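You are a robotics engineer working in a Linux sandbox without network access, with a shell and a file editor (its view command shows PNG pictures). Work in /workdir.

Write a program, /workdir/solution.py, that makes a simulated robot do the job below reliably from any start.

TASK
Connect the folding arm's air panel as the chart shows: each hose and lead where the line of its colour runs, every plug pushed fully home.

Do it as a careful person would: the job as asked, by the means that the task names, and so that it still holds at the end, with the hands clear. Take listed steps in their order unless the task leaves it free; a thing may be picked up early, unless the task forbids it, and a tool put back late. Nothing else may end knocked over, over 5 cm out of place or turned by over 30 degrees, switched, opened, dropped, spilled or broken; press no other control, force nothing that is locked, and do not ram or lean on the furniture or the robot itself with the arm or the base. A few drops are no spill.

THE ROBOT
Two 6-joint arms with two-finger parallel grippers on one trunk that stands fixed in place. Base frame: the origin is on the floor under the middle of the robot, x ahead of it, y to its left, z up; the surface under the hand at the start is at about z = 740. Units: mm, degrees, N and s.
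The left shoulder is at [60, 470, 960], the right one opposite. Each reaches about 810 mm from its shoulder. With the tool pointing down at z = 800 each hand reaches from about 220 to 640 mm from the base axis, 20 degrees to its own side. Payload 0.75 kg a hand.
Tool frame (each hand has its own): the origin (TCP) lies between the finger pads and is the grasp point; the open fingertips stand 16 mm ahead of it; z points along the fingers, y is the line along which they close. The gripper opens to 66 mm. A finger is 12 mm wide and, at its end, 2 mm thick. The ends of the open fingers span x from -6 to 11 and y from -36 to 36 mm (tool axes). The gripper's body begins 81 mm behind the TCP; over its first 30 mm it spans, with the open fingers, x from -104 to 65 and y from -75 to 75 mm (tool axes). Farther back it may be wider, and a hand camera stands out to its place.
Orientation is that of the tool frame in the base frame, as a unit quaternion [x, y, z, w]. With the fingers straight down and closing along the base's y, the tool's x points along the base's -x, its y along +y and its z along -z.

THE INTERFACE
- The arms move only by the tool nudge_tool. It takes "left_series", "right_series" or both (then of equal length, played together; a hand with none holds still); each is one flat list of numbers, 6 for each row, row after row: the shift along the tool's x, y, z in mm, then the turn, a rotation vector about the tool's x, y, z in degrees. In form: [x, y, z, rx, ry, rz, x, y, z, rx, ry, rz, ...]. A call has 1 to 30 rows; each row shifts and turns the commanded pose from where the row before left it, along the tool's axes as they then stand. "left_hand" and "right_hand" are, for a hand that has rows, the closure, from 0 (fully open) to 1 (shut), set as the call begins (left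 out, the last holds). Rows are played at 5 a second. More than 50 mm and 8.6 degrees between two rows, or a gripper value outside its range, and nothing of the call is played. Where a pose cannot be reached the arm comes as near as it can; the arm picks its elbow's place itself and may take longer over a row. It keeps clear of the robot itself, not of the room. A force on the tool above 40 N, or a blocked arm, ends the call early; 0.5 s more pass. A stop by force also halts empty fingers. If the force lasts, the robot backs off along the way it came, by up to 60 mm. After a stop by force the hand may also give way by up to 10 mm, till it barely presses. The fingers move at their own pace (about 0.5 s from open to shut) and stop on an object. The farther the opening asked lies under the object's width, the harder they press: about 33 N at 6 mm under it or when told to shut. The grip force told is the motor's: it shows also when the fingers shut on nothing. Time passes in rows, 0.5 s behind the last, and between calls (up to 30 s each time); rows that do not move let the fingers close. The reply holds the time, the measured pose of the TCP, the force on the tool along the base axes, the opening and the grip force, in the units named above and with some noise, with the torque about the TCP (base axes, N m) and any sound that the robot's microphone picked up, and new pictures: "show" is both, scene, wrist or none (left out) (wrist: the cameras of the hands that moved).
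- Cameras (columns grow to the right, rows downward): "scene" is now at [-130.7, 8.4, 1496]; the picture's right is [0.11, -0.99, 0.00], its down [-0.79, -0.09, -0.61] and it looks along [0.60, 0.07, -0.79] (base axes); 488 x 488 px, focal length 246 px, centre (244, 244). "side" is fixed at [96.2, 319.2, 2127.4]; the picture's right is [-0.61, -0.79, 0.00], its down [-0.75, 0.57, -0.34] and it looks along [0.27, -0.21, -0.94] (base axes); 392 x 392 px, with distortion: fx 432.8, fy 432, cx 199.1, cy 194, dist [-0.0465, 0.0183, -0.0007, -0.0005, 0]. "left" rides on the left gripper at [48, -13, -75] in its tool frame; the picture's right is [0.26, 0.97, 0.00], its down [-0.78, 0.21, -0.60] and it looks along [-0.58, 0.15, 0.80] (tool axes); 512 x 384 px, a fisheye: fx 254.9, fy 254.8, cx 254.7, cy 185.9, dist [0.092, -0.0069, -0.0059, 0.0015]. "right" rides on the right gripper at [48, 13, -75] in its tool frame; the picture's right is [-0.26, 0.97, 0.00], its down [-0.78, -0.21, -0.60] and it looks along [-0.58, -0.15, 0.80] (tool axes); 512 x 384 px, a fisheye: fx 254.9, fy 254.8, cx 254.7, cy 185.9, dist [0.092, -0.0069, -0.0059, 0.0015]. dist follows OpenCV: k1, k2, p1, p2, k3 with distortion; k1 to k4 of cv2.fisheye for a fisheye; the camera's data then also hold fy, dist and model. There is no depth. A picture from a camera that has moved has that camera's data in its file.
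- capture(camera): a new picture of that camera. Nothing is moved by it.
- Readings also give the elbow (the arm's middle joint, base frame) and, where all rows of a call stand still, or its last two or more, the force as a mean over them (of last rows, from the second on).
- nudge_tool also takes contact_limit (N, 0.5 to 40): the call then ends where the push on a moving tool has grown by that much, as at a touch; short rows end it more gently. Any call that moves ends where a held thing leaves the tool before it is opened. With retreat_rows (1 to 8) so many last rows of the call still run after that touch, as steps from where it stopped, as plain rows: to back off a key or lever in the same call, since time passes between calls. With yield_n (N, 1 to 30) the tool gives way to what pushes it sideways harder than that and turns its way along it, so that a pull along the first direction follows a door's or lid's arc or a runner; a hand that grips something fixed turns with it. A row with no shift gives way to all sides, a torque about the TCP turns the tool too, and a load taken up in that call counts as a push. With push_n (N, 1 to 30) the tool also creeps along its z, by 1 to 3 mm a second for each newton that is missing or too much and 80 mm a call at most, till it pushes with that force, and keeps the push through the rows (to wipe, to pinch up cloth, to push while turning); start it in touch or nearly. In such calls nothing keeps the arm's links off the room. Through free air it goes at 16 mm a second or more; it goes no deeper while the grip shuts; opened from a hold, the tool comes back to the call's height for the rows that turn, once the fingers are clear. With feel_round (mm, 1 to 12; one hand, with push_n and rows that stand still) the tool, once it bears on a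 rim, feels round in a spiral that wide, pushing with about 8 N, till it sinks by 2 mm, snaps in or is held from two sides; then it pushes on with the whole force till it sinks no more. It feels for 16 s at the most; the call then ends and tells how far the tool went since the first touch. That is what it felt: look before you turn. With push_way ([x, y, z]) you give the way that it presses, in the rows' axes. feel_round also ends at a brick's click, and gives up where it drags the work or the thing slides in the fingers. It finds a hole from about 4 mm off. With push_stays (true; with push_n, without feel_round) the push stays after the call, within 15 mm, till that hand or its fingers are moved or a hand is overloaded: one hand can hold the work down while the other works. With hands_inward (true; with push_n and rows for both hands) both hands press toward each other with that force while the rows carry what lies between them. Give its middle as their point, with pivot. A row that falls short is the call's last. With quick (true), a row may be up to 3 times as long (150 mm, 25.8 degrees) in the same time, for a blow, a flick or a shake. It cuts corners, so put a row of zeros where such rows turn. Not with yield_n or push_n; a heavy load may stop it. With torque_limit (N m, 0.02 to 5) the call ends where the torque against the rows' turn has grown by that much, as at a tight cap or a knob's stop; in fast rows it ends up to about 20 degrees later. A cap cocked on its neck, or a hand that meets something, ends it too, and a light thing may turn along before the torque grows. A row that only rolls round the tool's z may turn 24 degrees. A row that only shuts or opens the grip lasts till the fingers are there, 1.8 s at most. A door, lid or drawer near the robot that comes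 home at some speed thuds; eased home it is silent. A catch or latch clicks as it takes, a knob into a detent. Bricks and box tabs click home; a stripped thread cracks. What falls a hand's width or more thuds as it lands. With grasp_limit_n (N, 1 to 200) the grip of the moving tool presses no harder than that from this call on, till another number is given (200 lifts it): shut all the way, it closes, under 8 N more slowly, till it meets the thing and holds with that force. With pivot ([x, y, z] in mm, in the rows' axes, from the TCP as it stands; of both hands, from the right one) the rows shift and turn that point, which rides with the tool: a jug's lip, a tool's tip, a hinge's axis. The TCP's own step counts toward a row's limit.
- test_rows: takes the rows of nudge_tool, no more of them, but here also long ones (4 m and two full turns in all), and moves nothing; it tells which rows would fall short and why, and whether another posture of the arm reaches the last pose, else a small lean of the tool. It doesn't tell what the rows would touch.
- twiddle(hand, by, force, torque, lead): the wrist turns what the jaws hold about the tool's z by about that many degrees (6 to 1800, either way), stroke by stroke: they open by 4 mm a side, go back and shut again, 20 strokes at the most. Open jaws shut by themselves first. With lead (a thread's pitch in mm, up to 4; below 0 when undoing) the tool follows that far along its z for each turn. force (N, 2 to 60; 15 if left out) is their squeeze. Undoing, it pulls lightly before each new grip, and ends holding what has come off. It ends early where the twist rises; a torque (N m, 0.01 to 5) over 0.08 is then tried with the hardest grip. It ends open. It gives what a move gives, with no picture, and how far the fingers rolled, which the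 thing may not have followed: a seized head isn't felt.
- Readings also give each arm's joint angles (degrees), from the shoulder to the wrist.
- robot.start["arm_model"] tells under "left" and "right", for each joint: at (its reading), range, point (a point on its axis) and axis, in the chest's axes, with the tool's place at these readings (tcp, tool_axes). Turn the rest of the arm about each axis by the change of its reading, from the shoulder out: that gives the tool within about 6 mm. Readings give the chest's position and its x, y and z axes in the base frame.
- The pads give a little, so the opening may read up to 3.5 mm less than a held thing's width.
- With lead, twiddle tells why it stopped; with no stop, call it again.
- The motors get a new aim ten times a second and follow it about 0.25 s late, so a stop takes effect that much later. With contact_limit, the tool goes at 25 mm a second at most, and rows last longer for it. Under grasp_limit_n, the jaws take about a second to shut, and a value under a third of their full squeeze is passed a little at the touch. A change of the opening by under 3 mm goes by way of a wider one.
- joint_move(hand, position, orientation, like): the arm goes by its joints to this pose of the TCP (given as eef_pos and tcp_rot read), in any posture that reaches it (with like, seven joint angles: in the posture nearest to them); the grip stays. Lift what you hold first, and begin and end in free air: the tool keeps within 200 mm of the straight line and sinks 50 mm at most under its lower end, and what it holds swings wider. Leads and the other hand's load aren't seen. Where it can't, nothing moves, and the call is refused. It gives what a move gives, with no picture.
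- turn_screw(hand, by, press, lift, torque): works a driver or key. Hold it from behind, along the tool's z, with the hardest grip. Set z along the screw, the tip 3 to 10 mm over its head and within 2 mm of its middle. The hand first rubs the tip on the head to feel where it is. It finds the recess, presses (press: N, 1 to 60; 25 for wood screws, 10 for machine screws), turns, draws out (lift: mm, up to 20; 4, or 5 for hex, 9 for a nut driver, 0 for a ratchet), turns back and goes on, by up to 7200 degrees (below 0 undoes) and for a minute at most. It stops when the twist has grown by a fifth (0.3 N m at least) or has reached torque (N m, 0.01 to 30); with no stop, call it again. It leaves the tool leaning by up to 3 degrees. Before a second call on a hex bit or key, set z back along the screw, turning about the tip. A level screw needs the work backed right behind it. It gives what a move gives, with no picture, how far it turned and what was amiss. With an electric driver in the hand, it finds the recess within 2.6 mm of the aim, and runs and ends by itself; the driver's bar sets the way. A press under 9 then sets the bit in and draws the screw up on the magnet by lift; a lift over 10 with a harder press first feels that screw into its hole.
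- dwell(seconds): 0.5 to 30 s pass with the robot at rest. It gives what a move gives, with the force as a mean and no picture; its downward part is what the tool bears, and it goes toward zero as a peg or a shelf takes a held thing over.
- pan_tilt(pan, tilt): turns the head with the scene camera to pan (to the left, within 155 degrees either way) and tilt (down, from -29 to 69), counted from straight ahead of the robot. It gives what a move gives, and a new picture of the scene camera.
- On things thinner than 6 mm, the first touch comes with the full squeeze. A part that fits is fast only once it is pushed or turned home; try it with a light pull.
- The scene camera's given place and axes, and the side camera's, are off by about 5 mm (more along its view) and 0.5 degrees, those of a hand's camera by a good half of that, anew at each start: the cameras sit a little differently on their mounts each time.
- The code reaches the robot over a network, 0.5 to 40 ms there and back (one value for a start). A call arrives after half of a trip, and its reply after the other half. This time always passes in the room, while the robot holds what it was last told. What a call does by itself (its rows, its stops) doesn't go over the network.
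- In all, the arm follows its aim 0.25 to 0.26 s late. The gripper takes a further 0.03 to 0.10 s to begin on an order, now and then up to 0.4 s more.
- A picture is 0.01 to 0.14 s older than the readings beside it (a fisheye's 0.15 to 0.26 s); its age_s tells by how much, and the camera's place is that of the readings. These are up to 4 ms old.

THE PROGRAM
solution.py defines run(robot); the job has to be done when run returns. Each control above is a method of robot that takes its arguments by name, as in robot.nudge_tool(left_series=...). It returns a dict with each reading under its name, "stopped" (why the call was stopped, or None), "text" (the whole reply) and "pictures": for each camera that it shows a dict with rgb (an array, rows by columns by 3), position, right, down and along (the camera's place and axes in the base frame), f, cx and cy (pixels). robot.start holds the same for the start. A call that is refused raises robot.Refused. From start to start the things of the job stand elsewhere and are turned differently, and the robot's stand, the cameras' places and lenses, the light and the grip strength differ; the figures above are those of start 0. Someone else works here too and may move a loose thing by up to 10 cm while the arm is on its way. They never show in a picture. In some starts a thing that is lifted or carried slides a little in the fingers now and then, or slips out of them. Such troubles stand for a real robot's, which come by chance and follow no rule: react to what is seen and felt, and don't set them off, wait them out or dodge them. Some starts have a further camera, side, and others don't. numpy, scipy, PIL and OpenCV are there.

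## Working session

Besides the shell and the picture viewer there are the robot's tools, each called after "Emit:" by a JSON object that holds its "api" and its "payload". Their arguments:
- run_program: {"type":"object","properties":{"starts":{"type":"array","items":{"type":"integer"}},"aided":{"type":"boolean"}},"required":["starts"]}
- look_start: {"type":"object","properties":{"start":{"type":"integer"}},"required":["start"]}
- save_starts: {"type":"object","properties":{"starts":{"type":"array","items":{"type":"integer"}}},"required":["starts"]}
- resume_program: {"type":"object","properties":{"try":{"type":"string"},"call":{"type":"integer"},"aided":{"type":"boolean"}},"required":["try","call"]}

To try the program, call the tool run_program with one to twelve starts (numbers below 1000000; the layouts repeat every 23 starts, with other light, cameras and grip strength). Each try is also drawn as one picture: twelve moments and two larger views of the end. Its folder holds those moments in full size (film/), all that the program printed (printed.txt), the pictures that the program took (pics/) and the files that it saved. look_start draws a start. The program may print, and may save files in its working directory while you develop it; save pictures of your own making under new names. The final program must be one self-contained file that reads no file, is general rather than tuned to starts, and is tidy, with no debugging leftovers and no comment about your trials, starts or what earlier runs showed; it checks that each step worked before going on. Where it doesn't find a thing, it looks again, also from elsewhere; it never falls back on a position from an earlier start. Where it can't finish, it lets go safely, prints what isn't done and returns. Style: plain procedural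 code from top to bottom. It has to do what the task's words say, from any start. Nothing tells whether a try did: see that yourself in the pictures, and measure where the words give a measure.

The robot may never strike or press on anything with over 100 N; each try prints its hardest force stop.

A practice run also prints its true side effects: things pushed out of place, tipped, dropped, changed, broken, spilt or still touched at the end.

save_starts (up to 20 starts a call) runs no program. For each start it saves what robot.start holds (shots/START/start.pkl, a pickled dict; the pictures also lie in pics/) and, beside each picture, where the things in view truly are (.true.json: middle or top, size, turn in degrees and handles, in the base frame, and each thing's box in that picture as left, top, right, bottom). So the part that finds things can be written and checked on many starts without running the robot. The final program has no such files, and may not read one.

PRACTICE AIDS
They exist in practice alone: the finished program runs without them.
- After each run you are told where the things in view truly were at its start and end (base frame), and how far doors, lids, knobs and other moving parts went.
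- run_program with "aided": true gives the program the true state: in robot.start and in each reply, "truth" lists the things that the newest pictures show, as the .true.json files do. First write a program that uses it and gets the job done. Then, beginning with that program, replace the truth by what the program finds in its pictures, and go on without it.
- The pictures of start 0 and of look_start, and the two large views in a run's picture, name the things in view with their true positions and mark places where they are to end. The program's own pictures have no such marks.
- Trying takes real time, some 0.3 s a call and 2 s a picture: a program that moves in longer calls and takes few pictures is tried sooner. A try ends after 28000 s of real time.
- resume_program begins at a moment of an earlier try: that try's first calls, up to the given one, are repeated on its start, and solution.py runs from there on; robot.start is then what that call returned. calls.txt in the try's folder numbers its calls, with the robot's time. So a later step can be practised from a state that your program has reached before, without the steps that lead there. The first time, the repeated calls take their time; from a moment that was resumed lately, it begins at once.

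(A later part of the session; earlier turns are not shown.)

```bash
cd /workdir; cat src/70_plan.py src/80_handle.py src/90_job.py; cat dev/b.sh dev/rec.py dev/tools.py dev/view.py dev/q.sh dev/ed.py
```

```text
# ---------------------------------------------------------------- planning
# A grip is (about, bank, lean): the fingers lean toward the pin (about 0) or the cable (about 180) with the camera
# on top, and are banked about the plug's axis. Only a plug held at a good lean toward its pin can be plugged in.

HOVER, GAP = 70.0, 8.0
BANKS = (0, 12, -12, 22, -22)
PLUGGING_GRIPS = [(0, bank, lean) for bank in BANKS for lean in (45, 39)]
MOVING_GRIPS = [(about, bank, lean) for about in (0, 180) for bank in BANKS for lean in (35, 20, 5, -10)]


def grip_pose(plug, style):
    about, bank, lean = style
    axis = plug["axis"]
    axes = (turn("z", bearing(axis)) @ turn("y", -rise_of(axis)) @ turn("x", bank)
            @ leaning(about, lean) @ turn("z", 180))
    return middle_of(plug) - (16 - KIND[plug["colour"]]["radius"]) * axes[..., 2], axes


def grip_cost(job, side, plugs, style):
    """What speaks against gripping plugs, given by arrays of poses, in a style."""
    width = 2 * (KIND[plugs["colour"]]["radius"] + GAP)
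    return trouble(job, side, *grip_pose(plugs, style), width) + (style[1] / 13)**2 + 1.5 * (style[2] in (39, -10))


def seen_from(place, axes, plug):
    return dict(plug, face=(plug["face"] - place) @ axes, axis=plug["axis"] @ axes)


def carried_by(place, axes, held):
    return dict(held, face=place + axes @ held["face"], axis=axes @ held["axis"])


def upright_pose(held, face, heading):
    """Tool poses that stand a held plug upright with its face at a place."""
    axes = leaning(heading, np.degrees(np.arctan2(held["axis"][0], held["axis"][2])))
    return face - axes @ held["face"], axes


def best_heading(job, side, held, socket):
    """The cost and the heading of the best way to put a held plug into a socket."""
    headings = np.arange(-180.0, 180.0, 4.0)
    place, axes = upright_pose(held, socket_place(job["panel"], socket), headings)
    cost = trouble(job, side, place, axes, 2 * KIND[held["colour"]]["radius"] + 10)
    return cost.min(), headings[cost.argmin()]


def direct_costs(job, plugs, socket):
    """For each arm and plugging grip: what it costs to take plugs straight to a socket."""
    sample = dict(plugs, face=np.zeros(3), axis=direction(0.0))
    costs = {}
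    for side in SIGN:
        for style in PLUGGING_GRIPS:
            ending = best_heading(job, side, seen_from(*grip_pose(sample, style), sample), socket)[0]
            if np.isfinite(ending):
                costs[side, style] = ending + grip_cost(job, side, plugs, style)
    return costs


def resting_places(job, colour, socket, anchor):
    """Poses on the table from which a plug can go straight to a socket, and the cost of each."""
    x, y, heading = lattice(np.arange(250, 660, 25), np.arange(-450, 451, 25), np.arange(0, 360, 20))
    middles, axes = np.stack([x, y, TABLE_Z + KIND[colour]["radius"] + 0 * x], -1), direction(heading)
    room = np.min([distance_to(job["panel"], [PLATE] + job["chart"], middles + k * axes) for k in (-45, 0, 25)], axis=0)
    away = (middles - anchor) * LEVEL
    cable = length(away - 25 * axes) + 50 * (1 - np.sum(unit(away) * axes, -1))
    fit = (room > 15) & (cable < 290)
    middles, axes, room, cable = middles[fit], axes[fit], room[fit], cable[fit]
    places = {"colour": colour, "face": middles + BARREL / 2 * axes, "axis": axes}
    others = sum(marks for name, marks in job["cables"].items() if name != colour)
    crowd = ndimage.gaussian_filter(np.float32(others), 4)[tuple(np.int32((middles - TABLE[0, 0])[:, :2].T / 5))]
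    cost = np.min(list(direct_costs(job, places, socket).values()) + [np.full(len(room), np.inf)], axis=0)
    cost += 4 * np.exp(-(room - 15) / 15) + 4 * np.exp((cable - 290) / 35) + 60 * crowd
    best = np.argsort(cost)[:600]
    return dict(places, face=places["face"][best], axis=axes[best]), cost[best]


def lay_down_way(job, side, style, places, costs):
    """The cheapest of the resting places for a plug that an arm holds in a style: cost, place, style there."""
    styles = [(style[0], bank, style[2]) for bank in BANKS[:3]]
    total = np.array([costs + grip_cost(job, side, places, there) for there in styles])
    which, k = np.unravel_index(total.argmin(), total.shape)
    return total.min(), dict(places, face=places["face"][k], axis=places["axis"][k]), styles[which]


def as_one(plug):
    return dict(plug, face=plug["face"][None], axis=plug["axis"][None])


def plan_for(job, plug, socket):
    """The cheapest way to bring a plug on to its socket: cost, arm, grip, and where to lay it down on the way."""
    plans = [(cost[0], side, style, None) for (side, style), cost in direct_costs(job, as_one(plug), socket).items()]
    if min((plan[0] for plan in plans), default=np.inf) > 12:
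        places, costs = resting_places(job, plug["colour"], socket, anchor_of(job, plug))
        costs = costs + length(places["face"] - plug["face"]) / 150 + 5
        for side in SIGN:
            for style in MOVING_GRIPS:
                taking = grip_cost(job, side, as_one(plug), style)[0]
                if np.isfinite(taking) and len(costs):
                    cost, *there = lay_down_way(job, side, style, places, costs)
                    plans.append((taking + cost, side, style, there))
    return min(plans, key=lambda plan: plan[0], default=(np.inf, None, None, None))


def anchor_of(job, plug):
    """The place that a plug's cable ties it to: the socket of its other end, or else where it lies."""
    taken = [name for name in WIRING[plug["colour"]] if name in job["home"]]
    return socket_place(job["panel"], taken[0]) if taken else plug["face"]


# ---------------------------------------------------------------- handling

ABOVE_PLUGS = 870.0


def holds(job, side, colour):
    return -3.5 < opening(job, side) - 2 * KIND[colour]["radius"] < 1.5


def refit_held(job, side, view, held):
    """The pose of a plug in the fingers, as the picture shows it if it does so clearly."""
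    place, axes = tool(job, side)
    pointer = held["axis"]
    own_axes = axes @ np.array([np.cross([0, 1, 0], pointer), [0, 1, 0], pointer]).T
    plug = refit_plug(view, carried_by(place, axes, held), own_axes, np.array([3, 1.2, 7]), np.array([1.5, 2, 1]))
    found = seen_from(place, axes, plug)
    say("  held", found["face"], "alpha %.1f" % np.degrees(np.arctan2(found["axis"][0], found["axis"][2])), found["share"])
    return dict(found, axis=unit(found["axis"] * [1, 0, 1])) if found["share"] > 0.45 else held


def let_go(job, side, colour):
    """Open the fingers a little, draw them back along their length and go up."""
    grip(job, side, max(2 * KIND[colour]["radius"] + 12, job[side]["width"]))
    place, axes = tool(job, side)
    slide(job, side, place - 30 * axes[:, 2] + 8 * UP, axes, step=10)
    lift(job, side, 50)


def pick(job, side, plug, style):
    """Grip a lying plug and lift it. Gives its pose in the hand, or None."""
    colour = plug["colour"]
    use_arm(job, side)
    place, axes = grip_pose(plug, style)
    above = unit(UP - axes[2, 1] * axes[:, 1])
    job[side]["width"] = 56
    travel(job, side, inverse(side, place + HOVER * above, axes), ABOVE_CABLES - 40)
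    possible = loose_places(job, colour)
    near = find_plugs(look(job, side), colour, lambda p: possible(p) & (length(p - middle_of(plug)) < 25))
    say(" near", shown(near))
    if not near or not np.isfinite(grip_cost(job, side, as_one(near[0]), style)[0]):
        return None
    plug = near[0]
    job[side]["width"] = 2 * (KIND[colour]["radius"] + GAP)
    for height in (22, -3, 14, -3, 14, -5):
        place, axes = grip_pose(plug, style)
        if height > 0:
            settle(job, side, place + height * above, axes, 2.5)
        else:
            slide(job, side, place + height * above, axes, step=8)
        plug = refit_plug(look(job, side), plug, np.eye(3), np.array([6, 6, 4]), np.array([1, 1, 12]))
        off = (grip_pose(plug, style)[0] - tool(job, side)[0]) @ turn("z", bearing(plug["axis"]))
        say(" down", height, shown([plug]), "off", off, "z %.1f" % tool(job, side)[0][2], force(job, side))
        gripping = height < 0 and abs(off[0]) < 3 and abs(off[1]) < 5 and off[2] > -2.5 - abs(style[1]) / 8
        if gripping or plug["share"] < 0.35:
            break
    if not gripping or plug["share"] < 0.35:
        lift(job, side, HOVER)
        return None
    held = seen_from(*tool(job, side), plug)
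    held.update(face=held["face"] * [1, 0, 1], axis=unit(held["axis"] * [1, 0, 1]))
    stop = grip(job, side, 0)
    say(" grip", opening(job, side), held["face"], force(job, side))
    if stop or not holds(job, side, colour):
        let_go(job, side, colour)
        return None
    lift(job, side, HOVER)
    return refit_held(job, side, look(job, side), held) if holds(job, side, colour) else None


def lay_down(job, side, held, there, style):
    """Lay a held plug on the table."""
    axes = grip_pose(there, style)[1]
    place = middle_of(there) - axes @ middle_of(held)
    travel(job, side, inverse(side, place + HOVER * UP, axes), ABOVE_PLUGS - 20)
    if holds(job, side, held["colour"]):
        slide(job, side, place + 15 * UP, axes, learn=True)
        slide(job, side, place - 2 * UP, axes, step=8)
    say(" laid", tool(job, side)[0] - place, force(job, side), tplugs(job["robot"], held["colour"]))
    let_go(job, side, held["colour"])


def socket_as_seen(job, view, socket):
    """Where a socket lies for the arm that took a picture, whatever error that arm has left."""
    free = [name for name in SOCKETS if name not in job["home"]]
    better, rings = locate(view, job["panel"], free, (3, 3, 1.5, 0.7, 0.7, 0.7))
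    place = view["position"] + view["axes"] @ better["axes"].T @ (socket_place(job["panel"], socket) - better["position"])
    say("  socket", place - socket_place(job["panel"], socket), len(rings), socket in rings)
    return place


def plug_in(job, side, held, socket):
    """Carry a held plug to a socket and push it home. Tells whether it is home; if not, it may still be held."""
    colour = held["colour"]
    pin = KIND[colour]["pin"]
    cost, heading = best_heading(job, side, held, socket)
    say(" plug in", socket, side, "cost %.1f" % cost, heading)
    if not np.isfinite(cost):
        return False
    target = socket_place(job["panel"], socket)
    for spiral in (4, 7):
        travel(job, side, inverse(side, *upright_pose(held, target + (pin + 42) * UP, heading)), ABOVE_PLUGS)
        for height in (14, 4):
            if not holds(job, side, colour):
                return False
            view = look(job, side)
            held, target = refit_held(job, side, view, held), socket_as_seen(job, view, socket)
            settle(job, side, *upright_pose(held, target + (pin + height) * UP, heading), 1.2 + height / 10)
        say("  over", carried_by(*tool(job, side), held)["face"] - target, force(job, side), tplugs(job["robot"], colour))
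        play(job, side, np.zeros((2, 6)), push_n=15, feel_round=spiral, push_way=(-UP @ tool(job, side)[1]).tolist())
        snapped = "snap" in str(job["reading"].get("heard"))
        held = refit_held(job, side, look(job, side), held)
        proud = (carried_by(*tool(job, side), held)["face"] - target)[2]
        say("  felt", carried_by(*tool(job, side), held)["face"] - target, snapped, force(job, side), tplugs(job["robot"], colour))
        if holds(job, side, colour) and proud < 2.5:
            let_go(job, side, colour)
            return True
        lift(job, side, 50)
    return False


# ---------------------------------------------------------------- the job

def new_job(robot):
    job = {"robot": robot, "reading": robot.start, "home": [], "hints": {},
           "chart": [(200, 500, -150, 450, 1010, 0.45)], "decoys": {colour: [] for colour in WIRING},
           "cables": {colour: np.zeros(TABLE.shape[:2]) for colour in WIRING if colour != "black"}}
    for side in SIGN:
        job[side] = {"aim": read_joints(robot.start, side), "sure": False, "width": 66, "learnt": np.zeros((2, 6)),
                     "offset": np.zeros(6), "mount": np.zeros(6), "table": np.array([190.0, 175.0, 150.0])}
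    return job


def survey_table(job):
    """Note where the chart stands and where the cables and their plugs lie."""
    places = ((210, 0), (110, -170), (-90, -130), (-130, 140), (-70, 400), (110, 440), (210, 290))
    views = [look_down(job, on_panel(job["panel"], back, left, TABLE_Z)) for back, left in places]
    say("cal", job["panel"], *[job[side][k] for side in SIGN for k in ("offset", "mount")])
    measure_chart(job, [view for view in (views[0], views[-1]) if view])
    for colour in WIRING:
        plugs = [plug for view in views if view for plug in find_plugs(view, colour, loose_places(job, colour))]
        if plugs:
            job["hints"][colour] = middle_of(max(plugs, key=lambda plug: plug["share"]))
        say("table", shown(plugs))


def connect(job, colour):
    """Plug in both ends of one cable."""
    misses = 0
    for _ in range(12):
        free = [name for name in WIRING[colour] if name not in job["home"]]
        plugs = search(job, colour, job["hints"].get(colour, socket_place(job["panel"], WIRING[colour][0]))) if free else []
        if not plugs:
            return
        socket = min(free, key=lambda name: length(socket_place(job["panel"], name) - plugs[0]["face"]))
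        (cost, side, style, there), plug = min(((plan_for(job, plug, socket), plug) for plug in plugs),
                                               key=lambda way: way[0][0])
        say("PLAN", colour, socket, "%.1f" % cost, side, style, there and (shown(there[:1]), there[1]), "t", job["reading"]["t"])
        if not np.isfinite(cost):
            return
        job["hints"][colour] = middle_of(plug)
        held = pick(job, side, plug, style)
        misses = 0 if held else misses + 1
        if misses == 3:
            back, left, _ = in_panel(job["panel"], middle_of(plug))
            job["decoys"][colour].append((back - 8, back + 8, left - 8, left + 8, 850, 0))
        if held and there:
            lay_down(job, side, held, *there)
            job["hints"][colour] = middle_of(there[0])
        elif held and plug_in(job, side, held, socket):
            job["home"].append(socket)
            anchor = socket_place(job["panel"], socket)
            job["hints"][colour] = anchor + 170 * unit((middle_of(plug) - anchor) * LEVEL)
        elif held and holds(job, side, colour):
            lay_down(job, side, held, plug, style)


def connect_all(job):
    for colour in WIRING:
        connect(job, colour)
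    for side in SIGN:
        park(job, side)


def run(robot):
    job = new_job(robot)
    if find_panel(job):
        survey_table(job)
        connect_all(job)
    print("home:", job["home"])
#!/bin/bash
# build: b.sh [extra python appended]   |  b.sh final
cd /workdir
if [ "$1" = final ]; then cat src/*.py | grep -vE '^\s*say(_if)?\(' > solution.py; else cat src/*.py dev/rec.py > solution.py; echo -e "$1" >> solution.py; fi
python3 -m py_compile solution.py && wc -l solution.py


import pickle, time, copy, glob, traceback
np.set_printoptions(precision=1, suppress=True, linewidth=200)
LOG=[]; STATES={}; JOB=[None]
def snap():
    if JOB[0] is not None:
        j={k:v for k,v in JOB[0].items() if k not in ('robot','reading','sightings','cables')}
        STATES[len(LOG)-1]=dict(copy.deepcopy(j),cables={k:np.packbits(v>0) for k,v in JOB[0]['cables'].items()})
class Rec:
    def __init__(s, robot):
        s.r=robot; s.start=robot.start; s.Refused=robot.Refused; s.truth=robot.start.get('truth')
        LOG.append(('start',{},robot.start))
    def __getattr__(s,name):
        def f(**kw):
            snap()
            out=getattr(s.r,name)(**kw)
            o=dict(out)
            if o.get('pictures'): o['pictures']={c:dict(p,rgb=None,png=cv2.imencode('.png',p['rgb'])[1]) for c,p in o['pictures'].items()}
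            LOG.append((name,kw,o))
            if out.get('truth'): s.truth=out['truth']
            extra=[k for k in out if k not in KNOWN and 'mean force' not in k and 'joints allow' not in k]
            if out['stopped'] or extra: print('   [%d]'%(len(LOG)-1),str(out['stopped']).split('hand):')[-1][:70],{k[-22:]:out[k] for k in extra})
            return out
        return f
KNOWN=['stops so far','stopped','text','t','chest position','chest axes','head pan, tilt','truth','pictures','taken','arm_model']+[s+k for s in ('left_','right_') for k in ('eef_pos','tcp_rot','contact_force','torque','opening','grasp_force','joint angles','elbow')]
def save():
    snap(); pickle.dump(LOG,open('log.pkl','wb')); pickle.dump(STATES,open('states.pkl','wb'))
def unpack(s):
    s=dict(s); s['cables']={k:np.unpackbits(v)[:TABLE[...,0].size].reshape(TABLE.shape[:2]).astype(float) for k,v in s['cables'].items()}; s['sightings']=[]; return s
def restore(job,run,call):
    job.update(unpack(pickle.load(open(glob.glob('/workdir/runs/%03d*/states.pkl'%run)[0],'rb'))[call]))
def say(*a): print(len(LOG)-1,*a,flush=True)
def say_if(c,*a):
    if c: say(*a)
def tplugs(rb,col): return ' '.join('T%d,%d,%d/%d'%(*t['centre'],t['tilt']) for t in rb.truth or [] if t['name'].startswith(col) and 'plug' in t['name'])
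def shown(plugs): return ' '.join('%s%.1f,%.1f,%.1f h%.0f r%.0f s%.2f'%(p['colour'][:3],*(p['face']-12*p['axis']),bearing(p['axis']),rise_of(p['axis']),p.get('share',0)) for p in plugs)
def force(job,side):
    r=job['reading']; return 'F%s'%np.array(r.get(side+'_mean force',r[side+'_contact_force'])).round()
_run,_new_job=run,new_job
def new_job(robot):
    JOB[0]=_new_job(robot); return JOB[0]
RESUME=None
def run(robot):
    rb=Rec(robot); t0=time.time()
    try:
        if RESUME: job=new_job(rb); restore(job,*RESUME[:2]); RESUME[2](job)
        else: _run(rb)
    finally:
        save(); print('real',round(time.time()-t0),'sim',JOB[0]['reading']['t'],JOB[0]['reading'].get('stops so far'))
import sys,pickle,glob,os
sys.path.insert(0,'/workdir/dev')
from view import load,pics,sheet,tag
for _f in sorted(glob.glob('/workdir/src/*.py')): exec(compile(open(_f).read(),_f,'exec'))
exec(open('/workdir/dev/rec.py').read())
np.set_printoptions(precision=2,suppress=True,linewidth=170)
def loadn(n,k=0): return load(sorted(os.path.basename(d) for d in glob.glob(f'/workdir/runs/{int(n):03d}*'))[k])
def getv(L,i,cam=None,table=None):
    P=L[i][2]['pictures']; v=view_of(P[cam] if cam else list(P.values())[0])
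    v['table']=table_colour(v,np.array([190.,175,150])) if table is None else table
    return v
def reading_at(L,i):
    while 'left_eef_pos' not in L[i][2]: i-=1
    return L[i][2]
def toolat(L,i,side): return tool({'reading':reading_at(L,i)},side)
def draw_plug(v,col,face,axis,half=50,z=4):
    pts,_=outline(v['position'],face,axis,KIND[col]['radius']); uv=project(v,pts); c=project(v,face-8*axis).astype(int)
    o=c-half; M=np.array([[z,0,-o[0]*z],[0,z,-o[1]*z]],float)
    im=cv2.warpAffine(v['rgb'],M,(2*half*z,2*half*z),flags=cv2.INTER_CUBIC)
    sp,_,f=find_edges(v,col,face,axis,2)
    for u,s,k in zip(uv,sp,f):
        cv2.circle(im,tuple(((u-o)*z).round().astype(int).tolist()),1,(255,255,255) if k and np.linalg.norm(u-s)<0.9 else (255,0,255),-1)
    cv2.circle(im,tuple(((project(v,face+KIND[col]['pin']*axis)-o)*z).round().astype(int).tolist()),2,(0,255,255),-1)
    return im
def states(n,k=0): return pickle.load(open(sorted(glob.glob(f'/workdir/runs/{int(n):03d}*'))[k]+'/states.pkl','rb'))
def jobat(L,S,i):
    j=unpack(S[i]); j['reading']=reading_at(L,i); return j
def calv(L,i,job):
    cam=list(L[i][2]['pictures'])[0]; v=view_of(L[i][2]['pictures'][cam])
    v=true_view(cam,v,read_joints(reading_at(L,i),cam),job[cam]['offset'],job[cam]['mount']); v['table']=table_colour(v,job[cam]['table']); return v
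import sys,pickle,cv2,numpy as np
def load(run):
    import glob
    L=pickle.load(open(sorted(glob.glob(f'/workdir/runs/{run}*/log.pkl'))[0],'rb'))
    for n,kw,o in L:
        for p in (o.get('pictures') or {}).values():
            if p['rgb'] is None: p['rgb']=cv2.imdecode(p['png'],1)
    return L
def pics(L):
    return [(i,c,p) for i,(n,kw,o) in enumerate(L) for c,p in o.get('pictures',{}).items()]
def sheet(ims,out,cols=3):
    h=max(i.shape[0] for i in ims); w=max(i.shape[1] for i in ims)
    rows=(len(ims)+cols-1)//cols; S=np.zeros((rows*h,cols*w,3),np.uint8)
    for k,im in enumerate(ims): S[k//cols*h:k//cols*h+im.shape[0],k%cols*w:k%cols*w+im.shape[1]]=im
    cv2.imwrite(out,S[:,:,::-1])
def tag(im,t):
    im=np.ascontiguousarray(im).copy(); cv2.putText(im,str(t),(4,16),0,0.55,(255,0,255),2); return im
if __name__=='__main__':
    L=load(sys.argv[1]); P=pics(L)
    sel=[int(a) for a in sys.argv[2].split(',')] if ',' in sys.argv[2] else range(*[int(a) for a in sys.argv[2].split(':')])
    sc=float(sys.argv[4]) if len(sys.argv)>4 else 1
    sheet([tag(cv2.resize(p['rgb'],None,fx=sc,fy=sc,interpolation=cv2.INTER_CUBIC if sc>1 else cv2.INTER_AREA),f'{i}{c[0]}') for i,c,p in P if i in sel],'/workdir/v/s.png',int(sys.argv[3]) if len(sys.argv)>3 else 3)
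#!/bin/bash
# q.sh run from to : compact log (empty searches collapsed)
f=$(ls -d /workdir/runs/$1*|head -1)/printed.txt
awk -v a=${2:-0} -v b=${3:-99999} '{n=$1; gsub(/[\[\]]/,"",n); if(n+0>0) cur=n+0; if(cur>=a&&cur<=b) print}' $f | grep -vE 'search [a-z]+ \[[^]]*\]  ?(T.*)?$' | sed -e "s/' since the first touch'/went/; s/, 'd in row.*//; s/it sank and bears again.*commanded pos/SANK/; s/  */ /g" | cut -c1-${4:-150}
import glob
def rep(old,new,count=1):
    hits=[f for f in sorted(glob.glob('/workdir/src/*.py')) if old in open(f).read()]
    assert len(hits)>=1,('not found',old[:60])
    n=sum(open(f).read().count(old) for f in hits)
    assert count==0 or n==count,(n,old[:60])
    for f in hits: s=open(f).read(); open(f,'w').write(s.replace(old,new))
def fn(name,new):
    "replace a whole top-level function"
    import re
    for f in sorted(glob.glob('/workdir/src/*.py')):
        s=open(f).read(); m=re.search(r'^def %s\(.*?(?=\n\n\n|\n*\Z)'%name,s,re.S|re.M)
        if m:
            s=s[:m.start()]+new.strip('\n')+s[m.end():] if new else s[:m.start()]+s[m.end():].lstrip('\n')
            open(f,'w').write(s); return
    raise Exception(name)
```

View /workdir/start0/pics/000_scene.png

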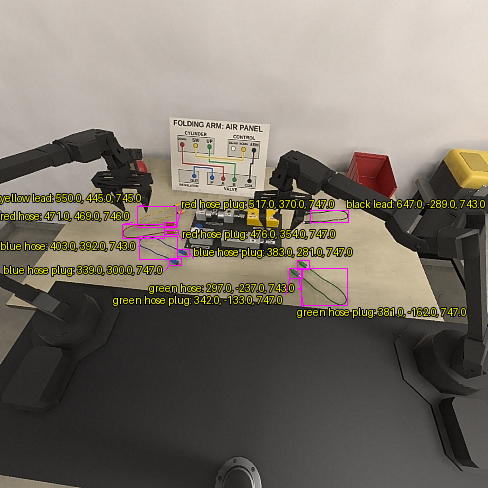

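```bash
cd /workdir; ls runs/011_start0 runs/011_start0/film; cat dev/lay.py | head -40; ls shots | head -30; cat shots/0/pics/000_side.true.json | head -c 3000
```

```text
runs/011_start0:
calls.txt
film
film.png
log.pkl
pics
printed.txt
solution.py
states.pkl

runs/011_start0/film:
00_0s.png
01_38s.png
02_80s.png
03_118s.png
04_190s.png
05_290s.png
06_400s.png
07_556s.png
08_772s.png
09_901s.png
10_1062s.png
11_1210s.png
from tools import *
import json
def layout(k):
    th={}
    for kk in (k,k+23):
        for f in glob.glob(f'/workdir/shots/{kk}/pics/*.true.json'):
            for t in json.load(open(f))['things']:
                th[(t['name'],tuple(np.round(np.array(t.get('centre',t.get('top')))/3).astype(int)))]=t
        if th: break
    return list(th.values())
if __name__=='__main__':
  for k in range(23):
    T=layout(k); s=''
    for c in KIND:
        P=[t for t in T if t['name'].startswith(c) and 'plug' in t['name']]
        s+=' '+c[:2]+':'+'/'.join('%d,%d'%tuple(t['centre'][:2]) for t in P)
    print(k,s)
0
1
10
11
12
13
14
15
16
17
18
19
2
20
21
22
23
24
25
26
27
28
29
3
30
31
32
33
34
35
{"time_s": 0.0, "things": [{"name": "blue hose", "centre": [403.0, 392.0, 743.0], "corners": [[348.0, 322.0, 747.0], [392.0, 303.0, 747.0], [445.0, 448.0, 742.0], [410.0, 461.0, 742.0]], "top_z": 748.0, "box": [128, 267, 150, 288]}, {"name": "blue hose plug", "centre": [339.0, 300.0, 747.0], "size": [15.0, 15.0, 52.0], "yaw": 150.0, "tilt": 90, "foot_top_z": [740.0, 755.0], "box": [150, 277, 166, 284]}, {"name": "blue hose plug", "centre": [383.0, 281.0, 747.0], "size": [15.0, 15.0, 52.0], "yaw": 149.0, "tilt": 90, "foot_top_z": [740.0, 755.0], "box": [146, 263, 162, 270]}, {"name": "red hose", "centre": [471.0, 469.0, 746.0], "corners": [[435.0, 530.0, 744.0], [471.0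, 377.0, 747.0], [513.0, 393.0, 747.0], [468.0, 539.0, 750.0]], "top_z": 751.0, "box": [71, 269, 90, 302]}, {"name": "red hose plug", "centre": [476.0, 354.0, 747.0], "size": [15.0, 15.0, 52.0], "yaw": -168.0, "tilt": 90, "foot_top_z": [739.0, 756.0]}, {"name": "red hose plug", "centre": [517.0, 370.0, 747.0], "size": [15.0, 15.0, 52.0], "yaw": -170.0, "tilt": 90, "foot_top_z": [739.0, 756.0], "box": [106, 244, 114, 251]}, {"name": "green hose", "centre": [297.0, -237.0, 743.0], "corners": [[241.0, -283.0, 742.0], [265.0, -301.0, 742.0], [367.0, -181.0, 747.0], [328.0, -153.0, 747.0]], "top_z": 748.0, "box": [268, 186, 317, 203]}, {"name": "green hose plug", "centre": [342.0, -133.0, 747.0], "size": [15.0, 15.0, 52.0], "yaw": -32.0, "tilt": 90, "foot_top_z": [740.0, 755.0], "box": [254, 199, 269, 204]}, {"name": "green hose plug", "centre": [381.0, -162.0, 747.0], "size": [15.0, 15.0, 52.0], "yaw": -27.0, "tilt": 90, "foot_top_z": [740.0, 755.0], "box": [257, 186, 268, 191]}, {"name": "black lead", "centre": [647.0, -289.0, 743.0], "corners": [[600.0, -213.0, 746.0], [649.0, -362.0, 742.0], [679.0, -354.0, 742.0], [646.0, -200.0, 746.0]], "top_z": 747.0, "box": [222, 99, 256, 134]}, {"name": "black lead plug", "centre": [594.0, -192.0, 746.0], "size": [13.0, 13.0, 48.0], "yaw": 24.0, "tilt": 90, "foot_top_z": [740.0, 753.0], "box": [225, 133, 233, 141]}, {"name": "black lead plug", "centre": [640.0, -179.0, 746.0], "size": [13.0, 13.0, 48.0], "yaw": 32.0, "tilt": 90, "foot_top_z": [740.0, 753.0], "box": [213, 126, 222, 136]}, {"name": "yellow lead", "centre": [550.0, 445.0, 745.0], "corners": [[492.0, 488.0, 745.0], [579.0, 362.0, 746.0], [621.0, 388.0, 746.0], [520.0, 508.0, 742.0]], "top_z": 748.0, "box": [70, 229, 100, 280]}, {"name": "yellow lead plug", "centre": [591.0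, 344.0, 746.0], "size": [13.0, 13.0, 48.0], "yaw": 34.0, "tilt": 90, "foot_top_z": [739.0, 754.0], "box": [99, 221, 106, 235]}, {"name": "yellow lead plug", "centre": [633.0, 370.0, 746.0], "size": [13.0, 13.0, 48.0], "yaw": 35.0, "tilt": 90, "foot_top_z": [739.0, 754.0], "box": [86, 216, 92, 230]}]}
```

```bash
cd /workdir; dev/q.sh 011_start0 0 330 170
```

```text
28 survey right [ 65. 26. 86. -29. 50. -167.] 4
45 cal [455.3 -41.8 0.6] [-0.6 -0.3 0. 2.1 1.7 0.7] [ 2.6 0.5 1. -0.3 0. -0. ] [-1.5 -0.1 0. 3. 2.1 -2.9] [ 0.6 -0.7 0.5 -0.1 0.3 -0. ]
45 chart [(np.float64(268.0), 500, np.float64(35.0), np.float64(255.0), 1010, 0.45), (np.float64(278.0), 500, np.float64(255.0), np.float64(475.0), 1010, 0.45)] 44
45 table yel591.0,346.6,747.0 h-57 r-0 s0.70 yel628.6,370.4,753.5 h-46 r-21 s0.68 yel590.1,344.0,745.7 h-55 r-0 s0.57 yel588.1,340.8,746.6 h-55 r-0 s0.80 yel629.9,367.2,7
45 table gre374.4,-167.2,747.3 h55 r0 s0.90 gre335.2,-139.1,747.1 h55 r0 s0.88 gre381.5,-161.0,747.0 h55 r0 s0.88
45 table red515.1,374.4,747.6 h-80 r-0 s0.93 red472.8,357.0,747.5 h-78 r-0 s0.72 red472.8,357.0,747.6 h-76 r0 s1.00 red513.1,373.8,748.8 h-77 r-0 s1.00 red513.9,369.7,746
45 table bla637.0,-183.5,746.3 h107 r-0 s0.88 bla590.9,-197.2,745.8 h107 r-0 s0.78 bla585.9,-196.1,748.0 h106 r-0 s0.97 bla631.9,-182.8,747.7 h107 r-0 s0.93 bla495.0,-90.
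45 table blu378.3,280.2,747.4 h-112 r-0 s0.95 blu380.0,282.7,746.8 h-112 r0 s0.95 blu335.8,300.1,746.0 h-112 r0 s0.90
47 search yellow [587. 342. 740.] yel588.6,342.9,745.4 h-55 r0 s0.75 yel631.0,369.2,745.4 h-56 r0 s0.70 T591,344,746/90 T633,370,746/90
47 PLAN yellow SW 2.7 left (0, 0, 45) None t 73.7
49 near yel588.9,338.6,746.5 h-56 r0 s0.78
51 down 22 yel589.8,339.3,746.6 h-57 r0 s0.97 off [ 0.3 -0.1 -20.5] z 773.7 F[-6. 1. 3.]
53 down -3 yel590.8,339.3,746.8 h-56 r0 s0.95 off [-0.1 -1.4 -1.3] z 754.8 F[-10. 1. 10.]
54 grip 11.4 [ 8.8 0. 20.3] F[-9. 1. 9.]
56 held [ 8.6 -1.9 19.1] alpha 44.6 0.65
56 plug in SW left cost 0.9 16.0
58 held [ 7.9 -0.7 21.5] alpha 44.7 0.55
58 socket [ 0.9 -1.8 0.9] 2 True
60 held [ 8.3 -0.6 20.2] alpha 44.7 0.7
60 socket [ 0.9 -1.8 0.1] 3 True
61 over [-0.4 0. 13.3] F[-6. 6. 2.] T580,193,811/1 T704,344,746/90
 [62] SANK {went: [-0.3, -0.1, -7.0], 'heard': 'snap'
63 held [10.3 -0.9 17.9] alpha 45.1 0.525
63 felt [-2.7 -0.9 0. ] True F[-8. 5. 9.] T580,193,798/0 T704,344,746/90
68 search yellow [589. 360. 740.] yel707.1,345.5,746.1 h-1 r0 s0.82 T580,193,798/0 T704,344,746/90
68 PLAN yellow HOME 7.8 left (0, 12, 45) None t 104.7
71 near yel705.7,341.8,749.9 h-1 r-0 s1.00
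75 down 22 yel703.8,342.3,749.1 h-0 r-0 s1.00 off [ -2.9 5.1 -23.5] z 779.2 F[ 0. -1. 2.]
77 down -3 yel703.5,342.6,748.8 h-0 r-0 s0.90 off [-2.1 1.8 -4.2] z 759.6 F[-9. 3. 8.]
80 settle [ 2.8 -1.7 4.1]
81 down 14 yel704.4,342.3,749.5 h-0 r-0 s1.00 off [ -2. 4.2 -17.1] z 773.3 F[-7. 3. 3.]
83 down -3 yel703.6,342.5,749.2 h-0 r-0 s0.85 off [-4.3 1.7 -3.7] z 759.5 F[-3. 1. 3.]
85 down 14 yel703.5,342.6,749.6 h0 r-0 s1.00 off [ 0.4 2.6 -12.8] z 769.0 F[ 6. -2. -6.]
87 down -5 yel703.8,342.7,749.2 h-0 r-0 s0.90 off [-2.2 1.5 -3.8] z 759.6 F[-9. 1. 8.]
88 grip 11.4 [ 5.2 -0. 20.8] F[-8. 2. 6.]
90 held [ 6.1 -1.7 20.6] alpha 44.4 0.575
90 plug in HOME left cost 2.8 -24.0
92 held [ 5.8 -0.4 19.9] alpha 45.0 0.7
92 socket [-1.6 -3.3 0.1] 3 True
96 held [ 6. -0.5 19.5] alpha 45.5 0.65
96 socket [-2.1 -2.1 -1.5] 2 True
98 over [-0.2 0.5 13.1] F[ 2. -3. 1.] T580,193,798/0 T580,-4,810/1
 [99] SANK {went: [-1.2, 1.1, -6.5]
100 held [ 5.4 -0.4 19.2] alpha 45.4 0.625
100 felt [-0.3 0.1 3.7] False F[ 0. -1. 11.] T580,193,798/0 T579,-3,801/3
 [101] the force on the tool passed its limit at 40 N (the readings are from {'d in row 4 (left hand)': 'the force on the tool passed its limit at 40 N (the readings are 
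 [102] the force on the tool passed its limit at 40 N (the readings are from {'d in row 3 (left hand)': 'the force on the tool passed its limit at 40 N (the readings are 
103 held [ 5.4 -0. 20.9] alpha 45.4 0.4
103 socket [-1.3 -2.3 0.1] 1 False
105 held [ 4.2 -0.2 20.9] alpha 45.0 0.5
105 socket [-2.4 -1.6 0.2] 3 True
108 settle [ 1.6 -0.9 3.8]
108 over [ 1.7 -0.9 17.9] F[-6. 9. 2.] T580,193,798/0 T582,-5,816/14
 [109] the held thing left the tool; the commanded pose is now the measured {went: [0.5, 3.9, -8.1]
110 held [10. -0.3 26. ] alpha 45.2 0.1
110 felt [ 6. -0.8 1. ] False F[-2. 1. 9.] T580,193,798/0 T589,-13,796/65
125 search yellow [420. 210. 740.] yel608.2,184.8,766.2 h162 r-23 s0.70 T580,193,798/0 T588,-11,796/63
125 PLAN yellow HOME inf left (0, 0, 45) None t 190.5
129 search green [ 373. -169. 740.] gre375.7,-167.0,747.3 h54 r0 s0.97 gre336.3,-139.2,747.4 h55 r0 s0.93 T342,-133,747/90 T381,-162,747/90
129 PLAN green B 4.4 right (0, 0, 45) None t 197.1
132 near gre377.6,-162.1,748.0 h55 r-0 s0.65
134 down 22 gre376.9,-163.1,750.3 h55 r-0 s0.97 off [ -0.7 0.2 -19.8] z 776.2 F[-4. -3. 3.]
136 down -3 gre377.2,-162.3,749.0 h54 r-0 s0.95 off [0.2 0.2 0.9] z 754.2 F[-3. -3. 3.]
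137 grip 13.6 [10.6 -0. 17.9] F[-4. -3. 3.]
139 held [10.7 0.1 16.2] alpha 45.4 0.8
139 plug in B right cost 1.3 88.0
142 held [12.8 -0. 15.4] alpha 45.9 0.825
142 socket [ 0.5 -1.8 -1.4] 5 True
146 held [12.7 0.1 15.6] alpha 46.0 0.8
146 socket [ 0.5 -1.4 -0.7] 3 True
149 over [ 1.3 0. 18.5] F[-2. -2. -4.] T352,-98,748/90 T460,26,815/2
 [150] None {went: [-2.3, 1.2, -0.2]}
151 held [12.6 -0.1 15.4] alpha 45.9 0.7
151 felt [ 6.6 8.2 13.5] False F[-1. -1. 9.] T352,-98,748/90 T464,33,810/3
155 held [12.2 -0.2 15.4] alpha 46.1 0.85
155 socket [ 1. -1.3 -1.3] 6 True
157 held [12.2 -0.2 15.5] alpha 46.1 0.775
157 socket [ 0.6 -1.6 -0.8] 3 True
158 over [ 0.4 -0.4 18.6] F[2. 2. 2.] T352,-98,748/90 T459,25,815/1
 [159] SANKe is now the measured one'}
160 held [12.3 -0.1 15.6] alpha 46.6 0.75
160 felt [ 0.1 1.6 -0.1] True F[-4. -4. 9.] T352,-98,748/90 T458,26,796/2
165 search green [ 389. -135. 740.] gre346.7,-106.1,748.2 h-165 r0 s0.90 T352,-98,748/90 T458,26,796/1
165 PLAN green UP 9.4 right (0, 0, 5) ('gre274.0,-51.7,747.5 h-120 r0 s0.00', (0, 0, 5)) t 263.5
167 near gre348.3,-102.3,747.2 h-164 r0 s0.68
170 settle [3.9 2.2 5.2]
171 down 22 gre348.3,-102.6,746.2 h-164 r0 s0.88 off [ 4.4 1.3 -28.2] z 782.8 F[-2. -3. 1.]
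173 down -3 gre348.7,-101.7,747.8 h-163 r0 s0.80 off [ 1.3 -0.1 -0.1] z 756.3 F[-1. -4. 8.]
174 grip 13.6 [15.3 -0. 9.9] F[-2. -7. 12.]
176 held [15.5 -1.4 6.7] alpha 85.5 0.65
179 laid [ 3.8 -0.3 3.1] F[ 0. -1. 15.] T279,-49,750/90 T458,26,796/1
 [183] None {'heard': 'thud'}
184 search green [275. -50. 740.] gre309.5,-34.9,748.1 h168 r0 s0.97 T314,-29,748/90 T458,26,796/1
184 PLAN green UP 9.7 right (0, 0, 5) ('gre274.0,-76.7,747.5 h-120 r0 s0.00', (0, 0, 5)) t 286.1
186 near gre309.6,-31.5,748.0 h167 r0 s0.85
188 down 22 gre310.5,-31.0,747.7 h168 r0 s0.93 off [ -1.5 0.9 -23.2] z 779.3 F[-3. -4. 1.]
190 down -3 gre310.3,-31.5,748.2 h169 r0 s0.82 off [-0.1 1.6 0.7] z 756.0 F[-6. -9. 7.]
191 grip 13.6 [13.9 -0. 8.9] F[-5. -8. 5.]
193 held [14.3 -1. 9.1] alpha 85.9 0.725
196 laid [ 1.2 -0.3 0.7] F[-3. -6. 2.] T278,-74,748/91 T458,26,796/1
201 search green [275. -75. 740.] gre280.4,-76.1,748.1 h-163 r0 s0.85 T285,-69,747/90 T458,26,796/1
201 PLAN green UP 9.1 right (0, 0, 5) ('gre274.0,-26.7,747.5 h-120 r0 s0.00', (0, 0, 5)) t 309.0
203 near gre281.0,-73.0,746.1 h-163 r0 s0.72
206 down 22 gre281.0,-72.7,747.4 h-163 r0 s0.93 off [ 1.8 -0.3 -21.3] z 777.1 F[-1. -1. 2.]
208 down -3 gre281.4,-72.6,747.9 h-163 r0 s0.70 off [0.1 0. 0.2] z 756.2 F[ 1. 1. 10.]
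209 grip 13.6 [14.2 -0. 9.4] F[-1. -4. 12.]
211 held [13.6 -1. 8.5] alpha 85.5 0.725
214 laid [1.2 0.3 1. ] F[-4. -9. 7.] T277,-23,748/90 T458,26,796/1
219 search green [275. -25. 740.] gre282.6,-24.4,748.4 h-178 r0 s0.93 T287,-17,748/90 T458,26,796/1
219 PLAN green UP 9.7 left (0, 0, 5) ('gre299.0,48.3,747.5 h-120 r0 s0.00', (0, 0, 5)) t 331.6
223 near gre281.0,-21.3,744.3 h-178 r-0 s0.85
227 down 22 gre281.0,-20.6,744.1 h-179 r0 s0.75 off [ -0.2 -0.6 -20.7] z 773.2 F[ 5. -8. -4.]
229 down -3 gre281.2,-21.4,743.9 h180 r0 s0.80 off [-2.1 2.3 -3.7] z 756.1 F[-8. 15. 17.]
232 down 14 gre280.7,-21.1,745.1 h-178 r0 s0.55 off [ -0. -0.1 -12.2] z 765.8 F[ 0. 1. -4.]
234 down -3 gre281.4,-21.3,744.2 h180 r0 s0.60 off [-0.9 -0.8 -3.5] z 756.2 F[ 1. -2. 19.]
236 down 14 gre281.7,-22.0,746.0 h180 r0 s0.82 off [ 0.3 -0.7 -10.9] z 765.3 F[ 1. -4. -4.]
238 down -5 gre280.9,-21.4,745.2 h180 r1 s0.90 off [ 1.7 -1.4 -2.6] z 756.3 F[-2. 3. 17.]
243 search green [285. -24. 740.] gre283.6,-22.4,747.8 h-178 r0 s0.90 T287,-17,748/90 T458,26,796/1
243 PLAN green UP 9.7 left (0, 0, 5) ('gre299.0,48.3,747.5 h-120 r0 s0.00', (0, 0, 5)) t 363.8
247 near gre280.8,-21.7,744.3 h-179 r-0 s0.95
250 settle [-0.4 2.2 -4. ]
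251 down 22 gre280.9,-20.7,743.7 h-178 r-0 s0.85 off [ -0.5 1.2 -18.5] z 770.7 F[-4. 6. 2.]
253 down -3 gre281.2,-21.5,744.4 h180 r0 s0.65 off [ 0.3 0.5 -3.4] z 756.3 F[-1. 4. 13.]
256 down 14 gre281.0,-21.3,744.8 h179 r0 s0.68 off [ 0. -2.1 -15. ] z 768.3 F[ 2. -5. -4.]
258 down -3 gre280.9,-21.2,744.3 h179 r0 s0.82 off [-0.3 -1.9 -3.7] z 756.5 F[-4. 7. 10.]
260 down 14 gre280.7,-21.0,745.4 h179 r0 s0.72 off [ 1.4 0.2 -12.5] z 766.4 F[ 2. -4. -4.]
262 down -5 gre280.8,-21.5,745.5 h180 r1 s0.78 off [ 0.9 -1.4 -2.6] z 756.5 F[-2. 4. 11.]
267 search green [286. -22. 740.] gre282.9,-22.4,748.1 h-178 r0 s0.93 T287,-17,748/90 T458,26,796/1
267 PLAN green UP 9.6 left (0, 0, 5) ('gre299.0,48.3,747.5 h-120 r0 s0.00', (0, 0, 5)) t 395.6
271 near gre280.7,-22.1,745.1 h-178 r-0 s0.85
273 down 22 gre280.5,-20.8,743.8 h-178 r0 s0.82 off [ -0.9 -1.8 -24.8] z 777.0 F[ 2. -0. 2.]
275 down -3 gre281.3,-21.4,744.1 h180 r0 s0.68 off [-1.9 0. -3.5] z 756.0 F[-0. 2. 13.]
277 down 14 gre281.2,-21.2,745.0 h-178 r0 s0.57 off [ -0.7 1.4 -14.1] z 767.5 F[-2. 2. -3.]
279 down -3 gre280.7,-21.2,745.4 h180 r1 s0.60 off [ 1.9 -3. -2.7] z 756.5 F[-3. 8. 4.]
281 down 14 gre280.7,-21.1,745.4 h179 r1 s0.70 off [ 1. -0.1 -15.7] z 769.5 F[ 2. -4. -4.]
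283 down -5 gre280.8,-21.4,745.1 h180 r1 s0.80 off [ 1.4 -2.2 -3. ] z 756.5 F[-7. 17. 11.]
300 search green [ 420. -210. 740.] gre281.9,-36.5,760.2 h-142 r34 s0.85 T287,-17,748/90 T458,26,796/1
300 PLAN green UP 9.7 left (180, 0, 5) ('gre299.0,48.3,747.5 h-120 r0 s0.00', (180, 0, 5)) t 445.5
304 near 
313 search green [290. 0. 740.] gre281.3,-10.3,772.3 h162 r36 s0.65 T287,-17,748/90 T458,26,796/1
313 PLAN green UP 10.1 right (180, 0, 20) ('gre324.7,-2.0,747.5 h-100 r0 s0.00', (180, 0, 20)) t 476.6
318 near 
```

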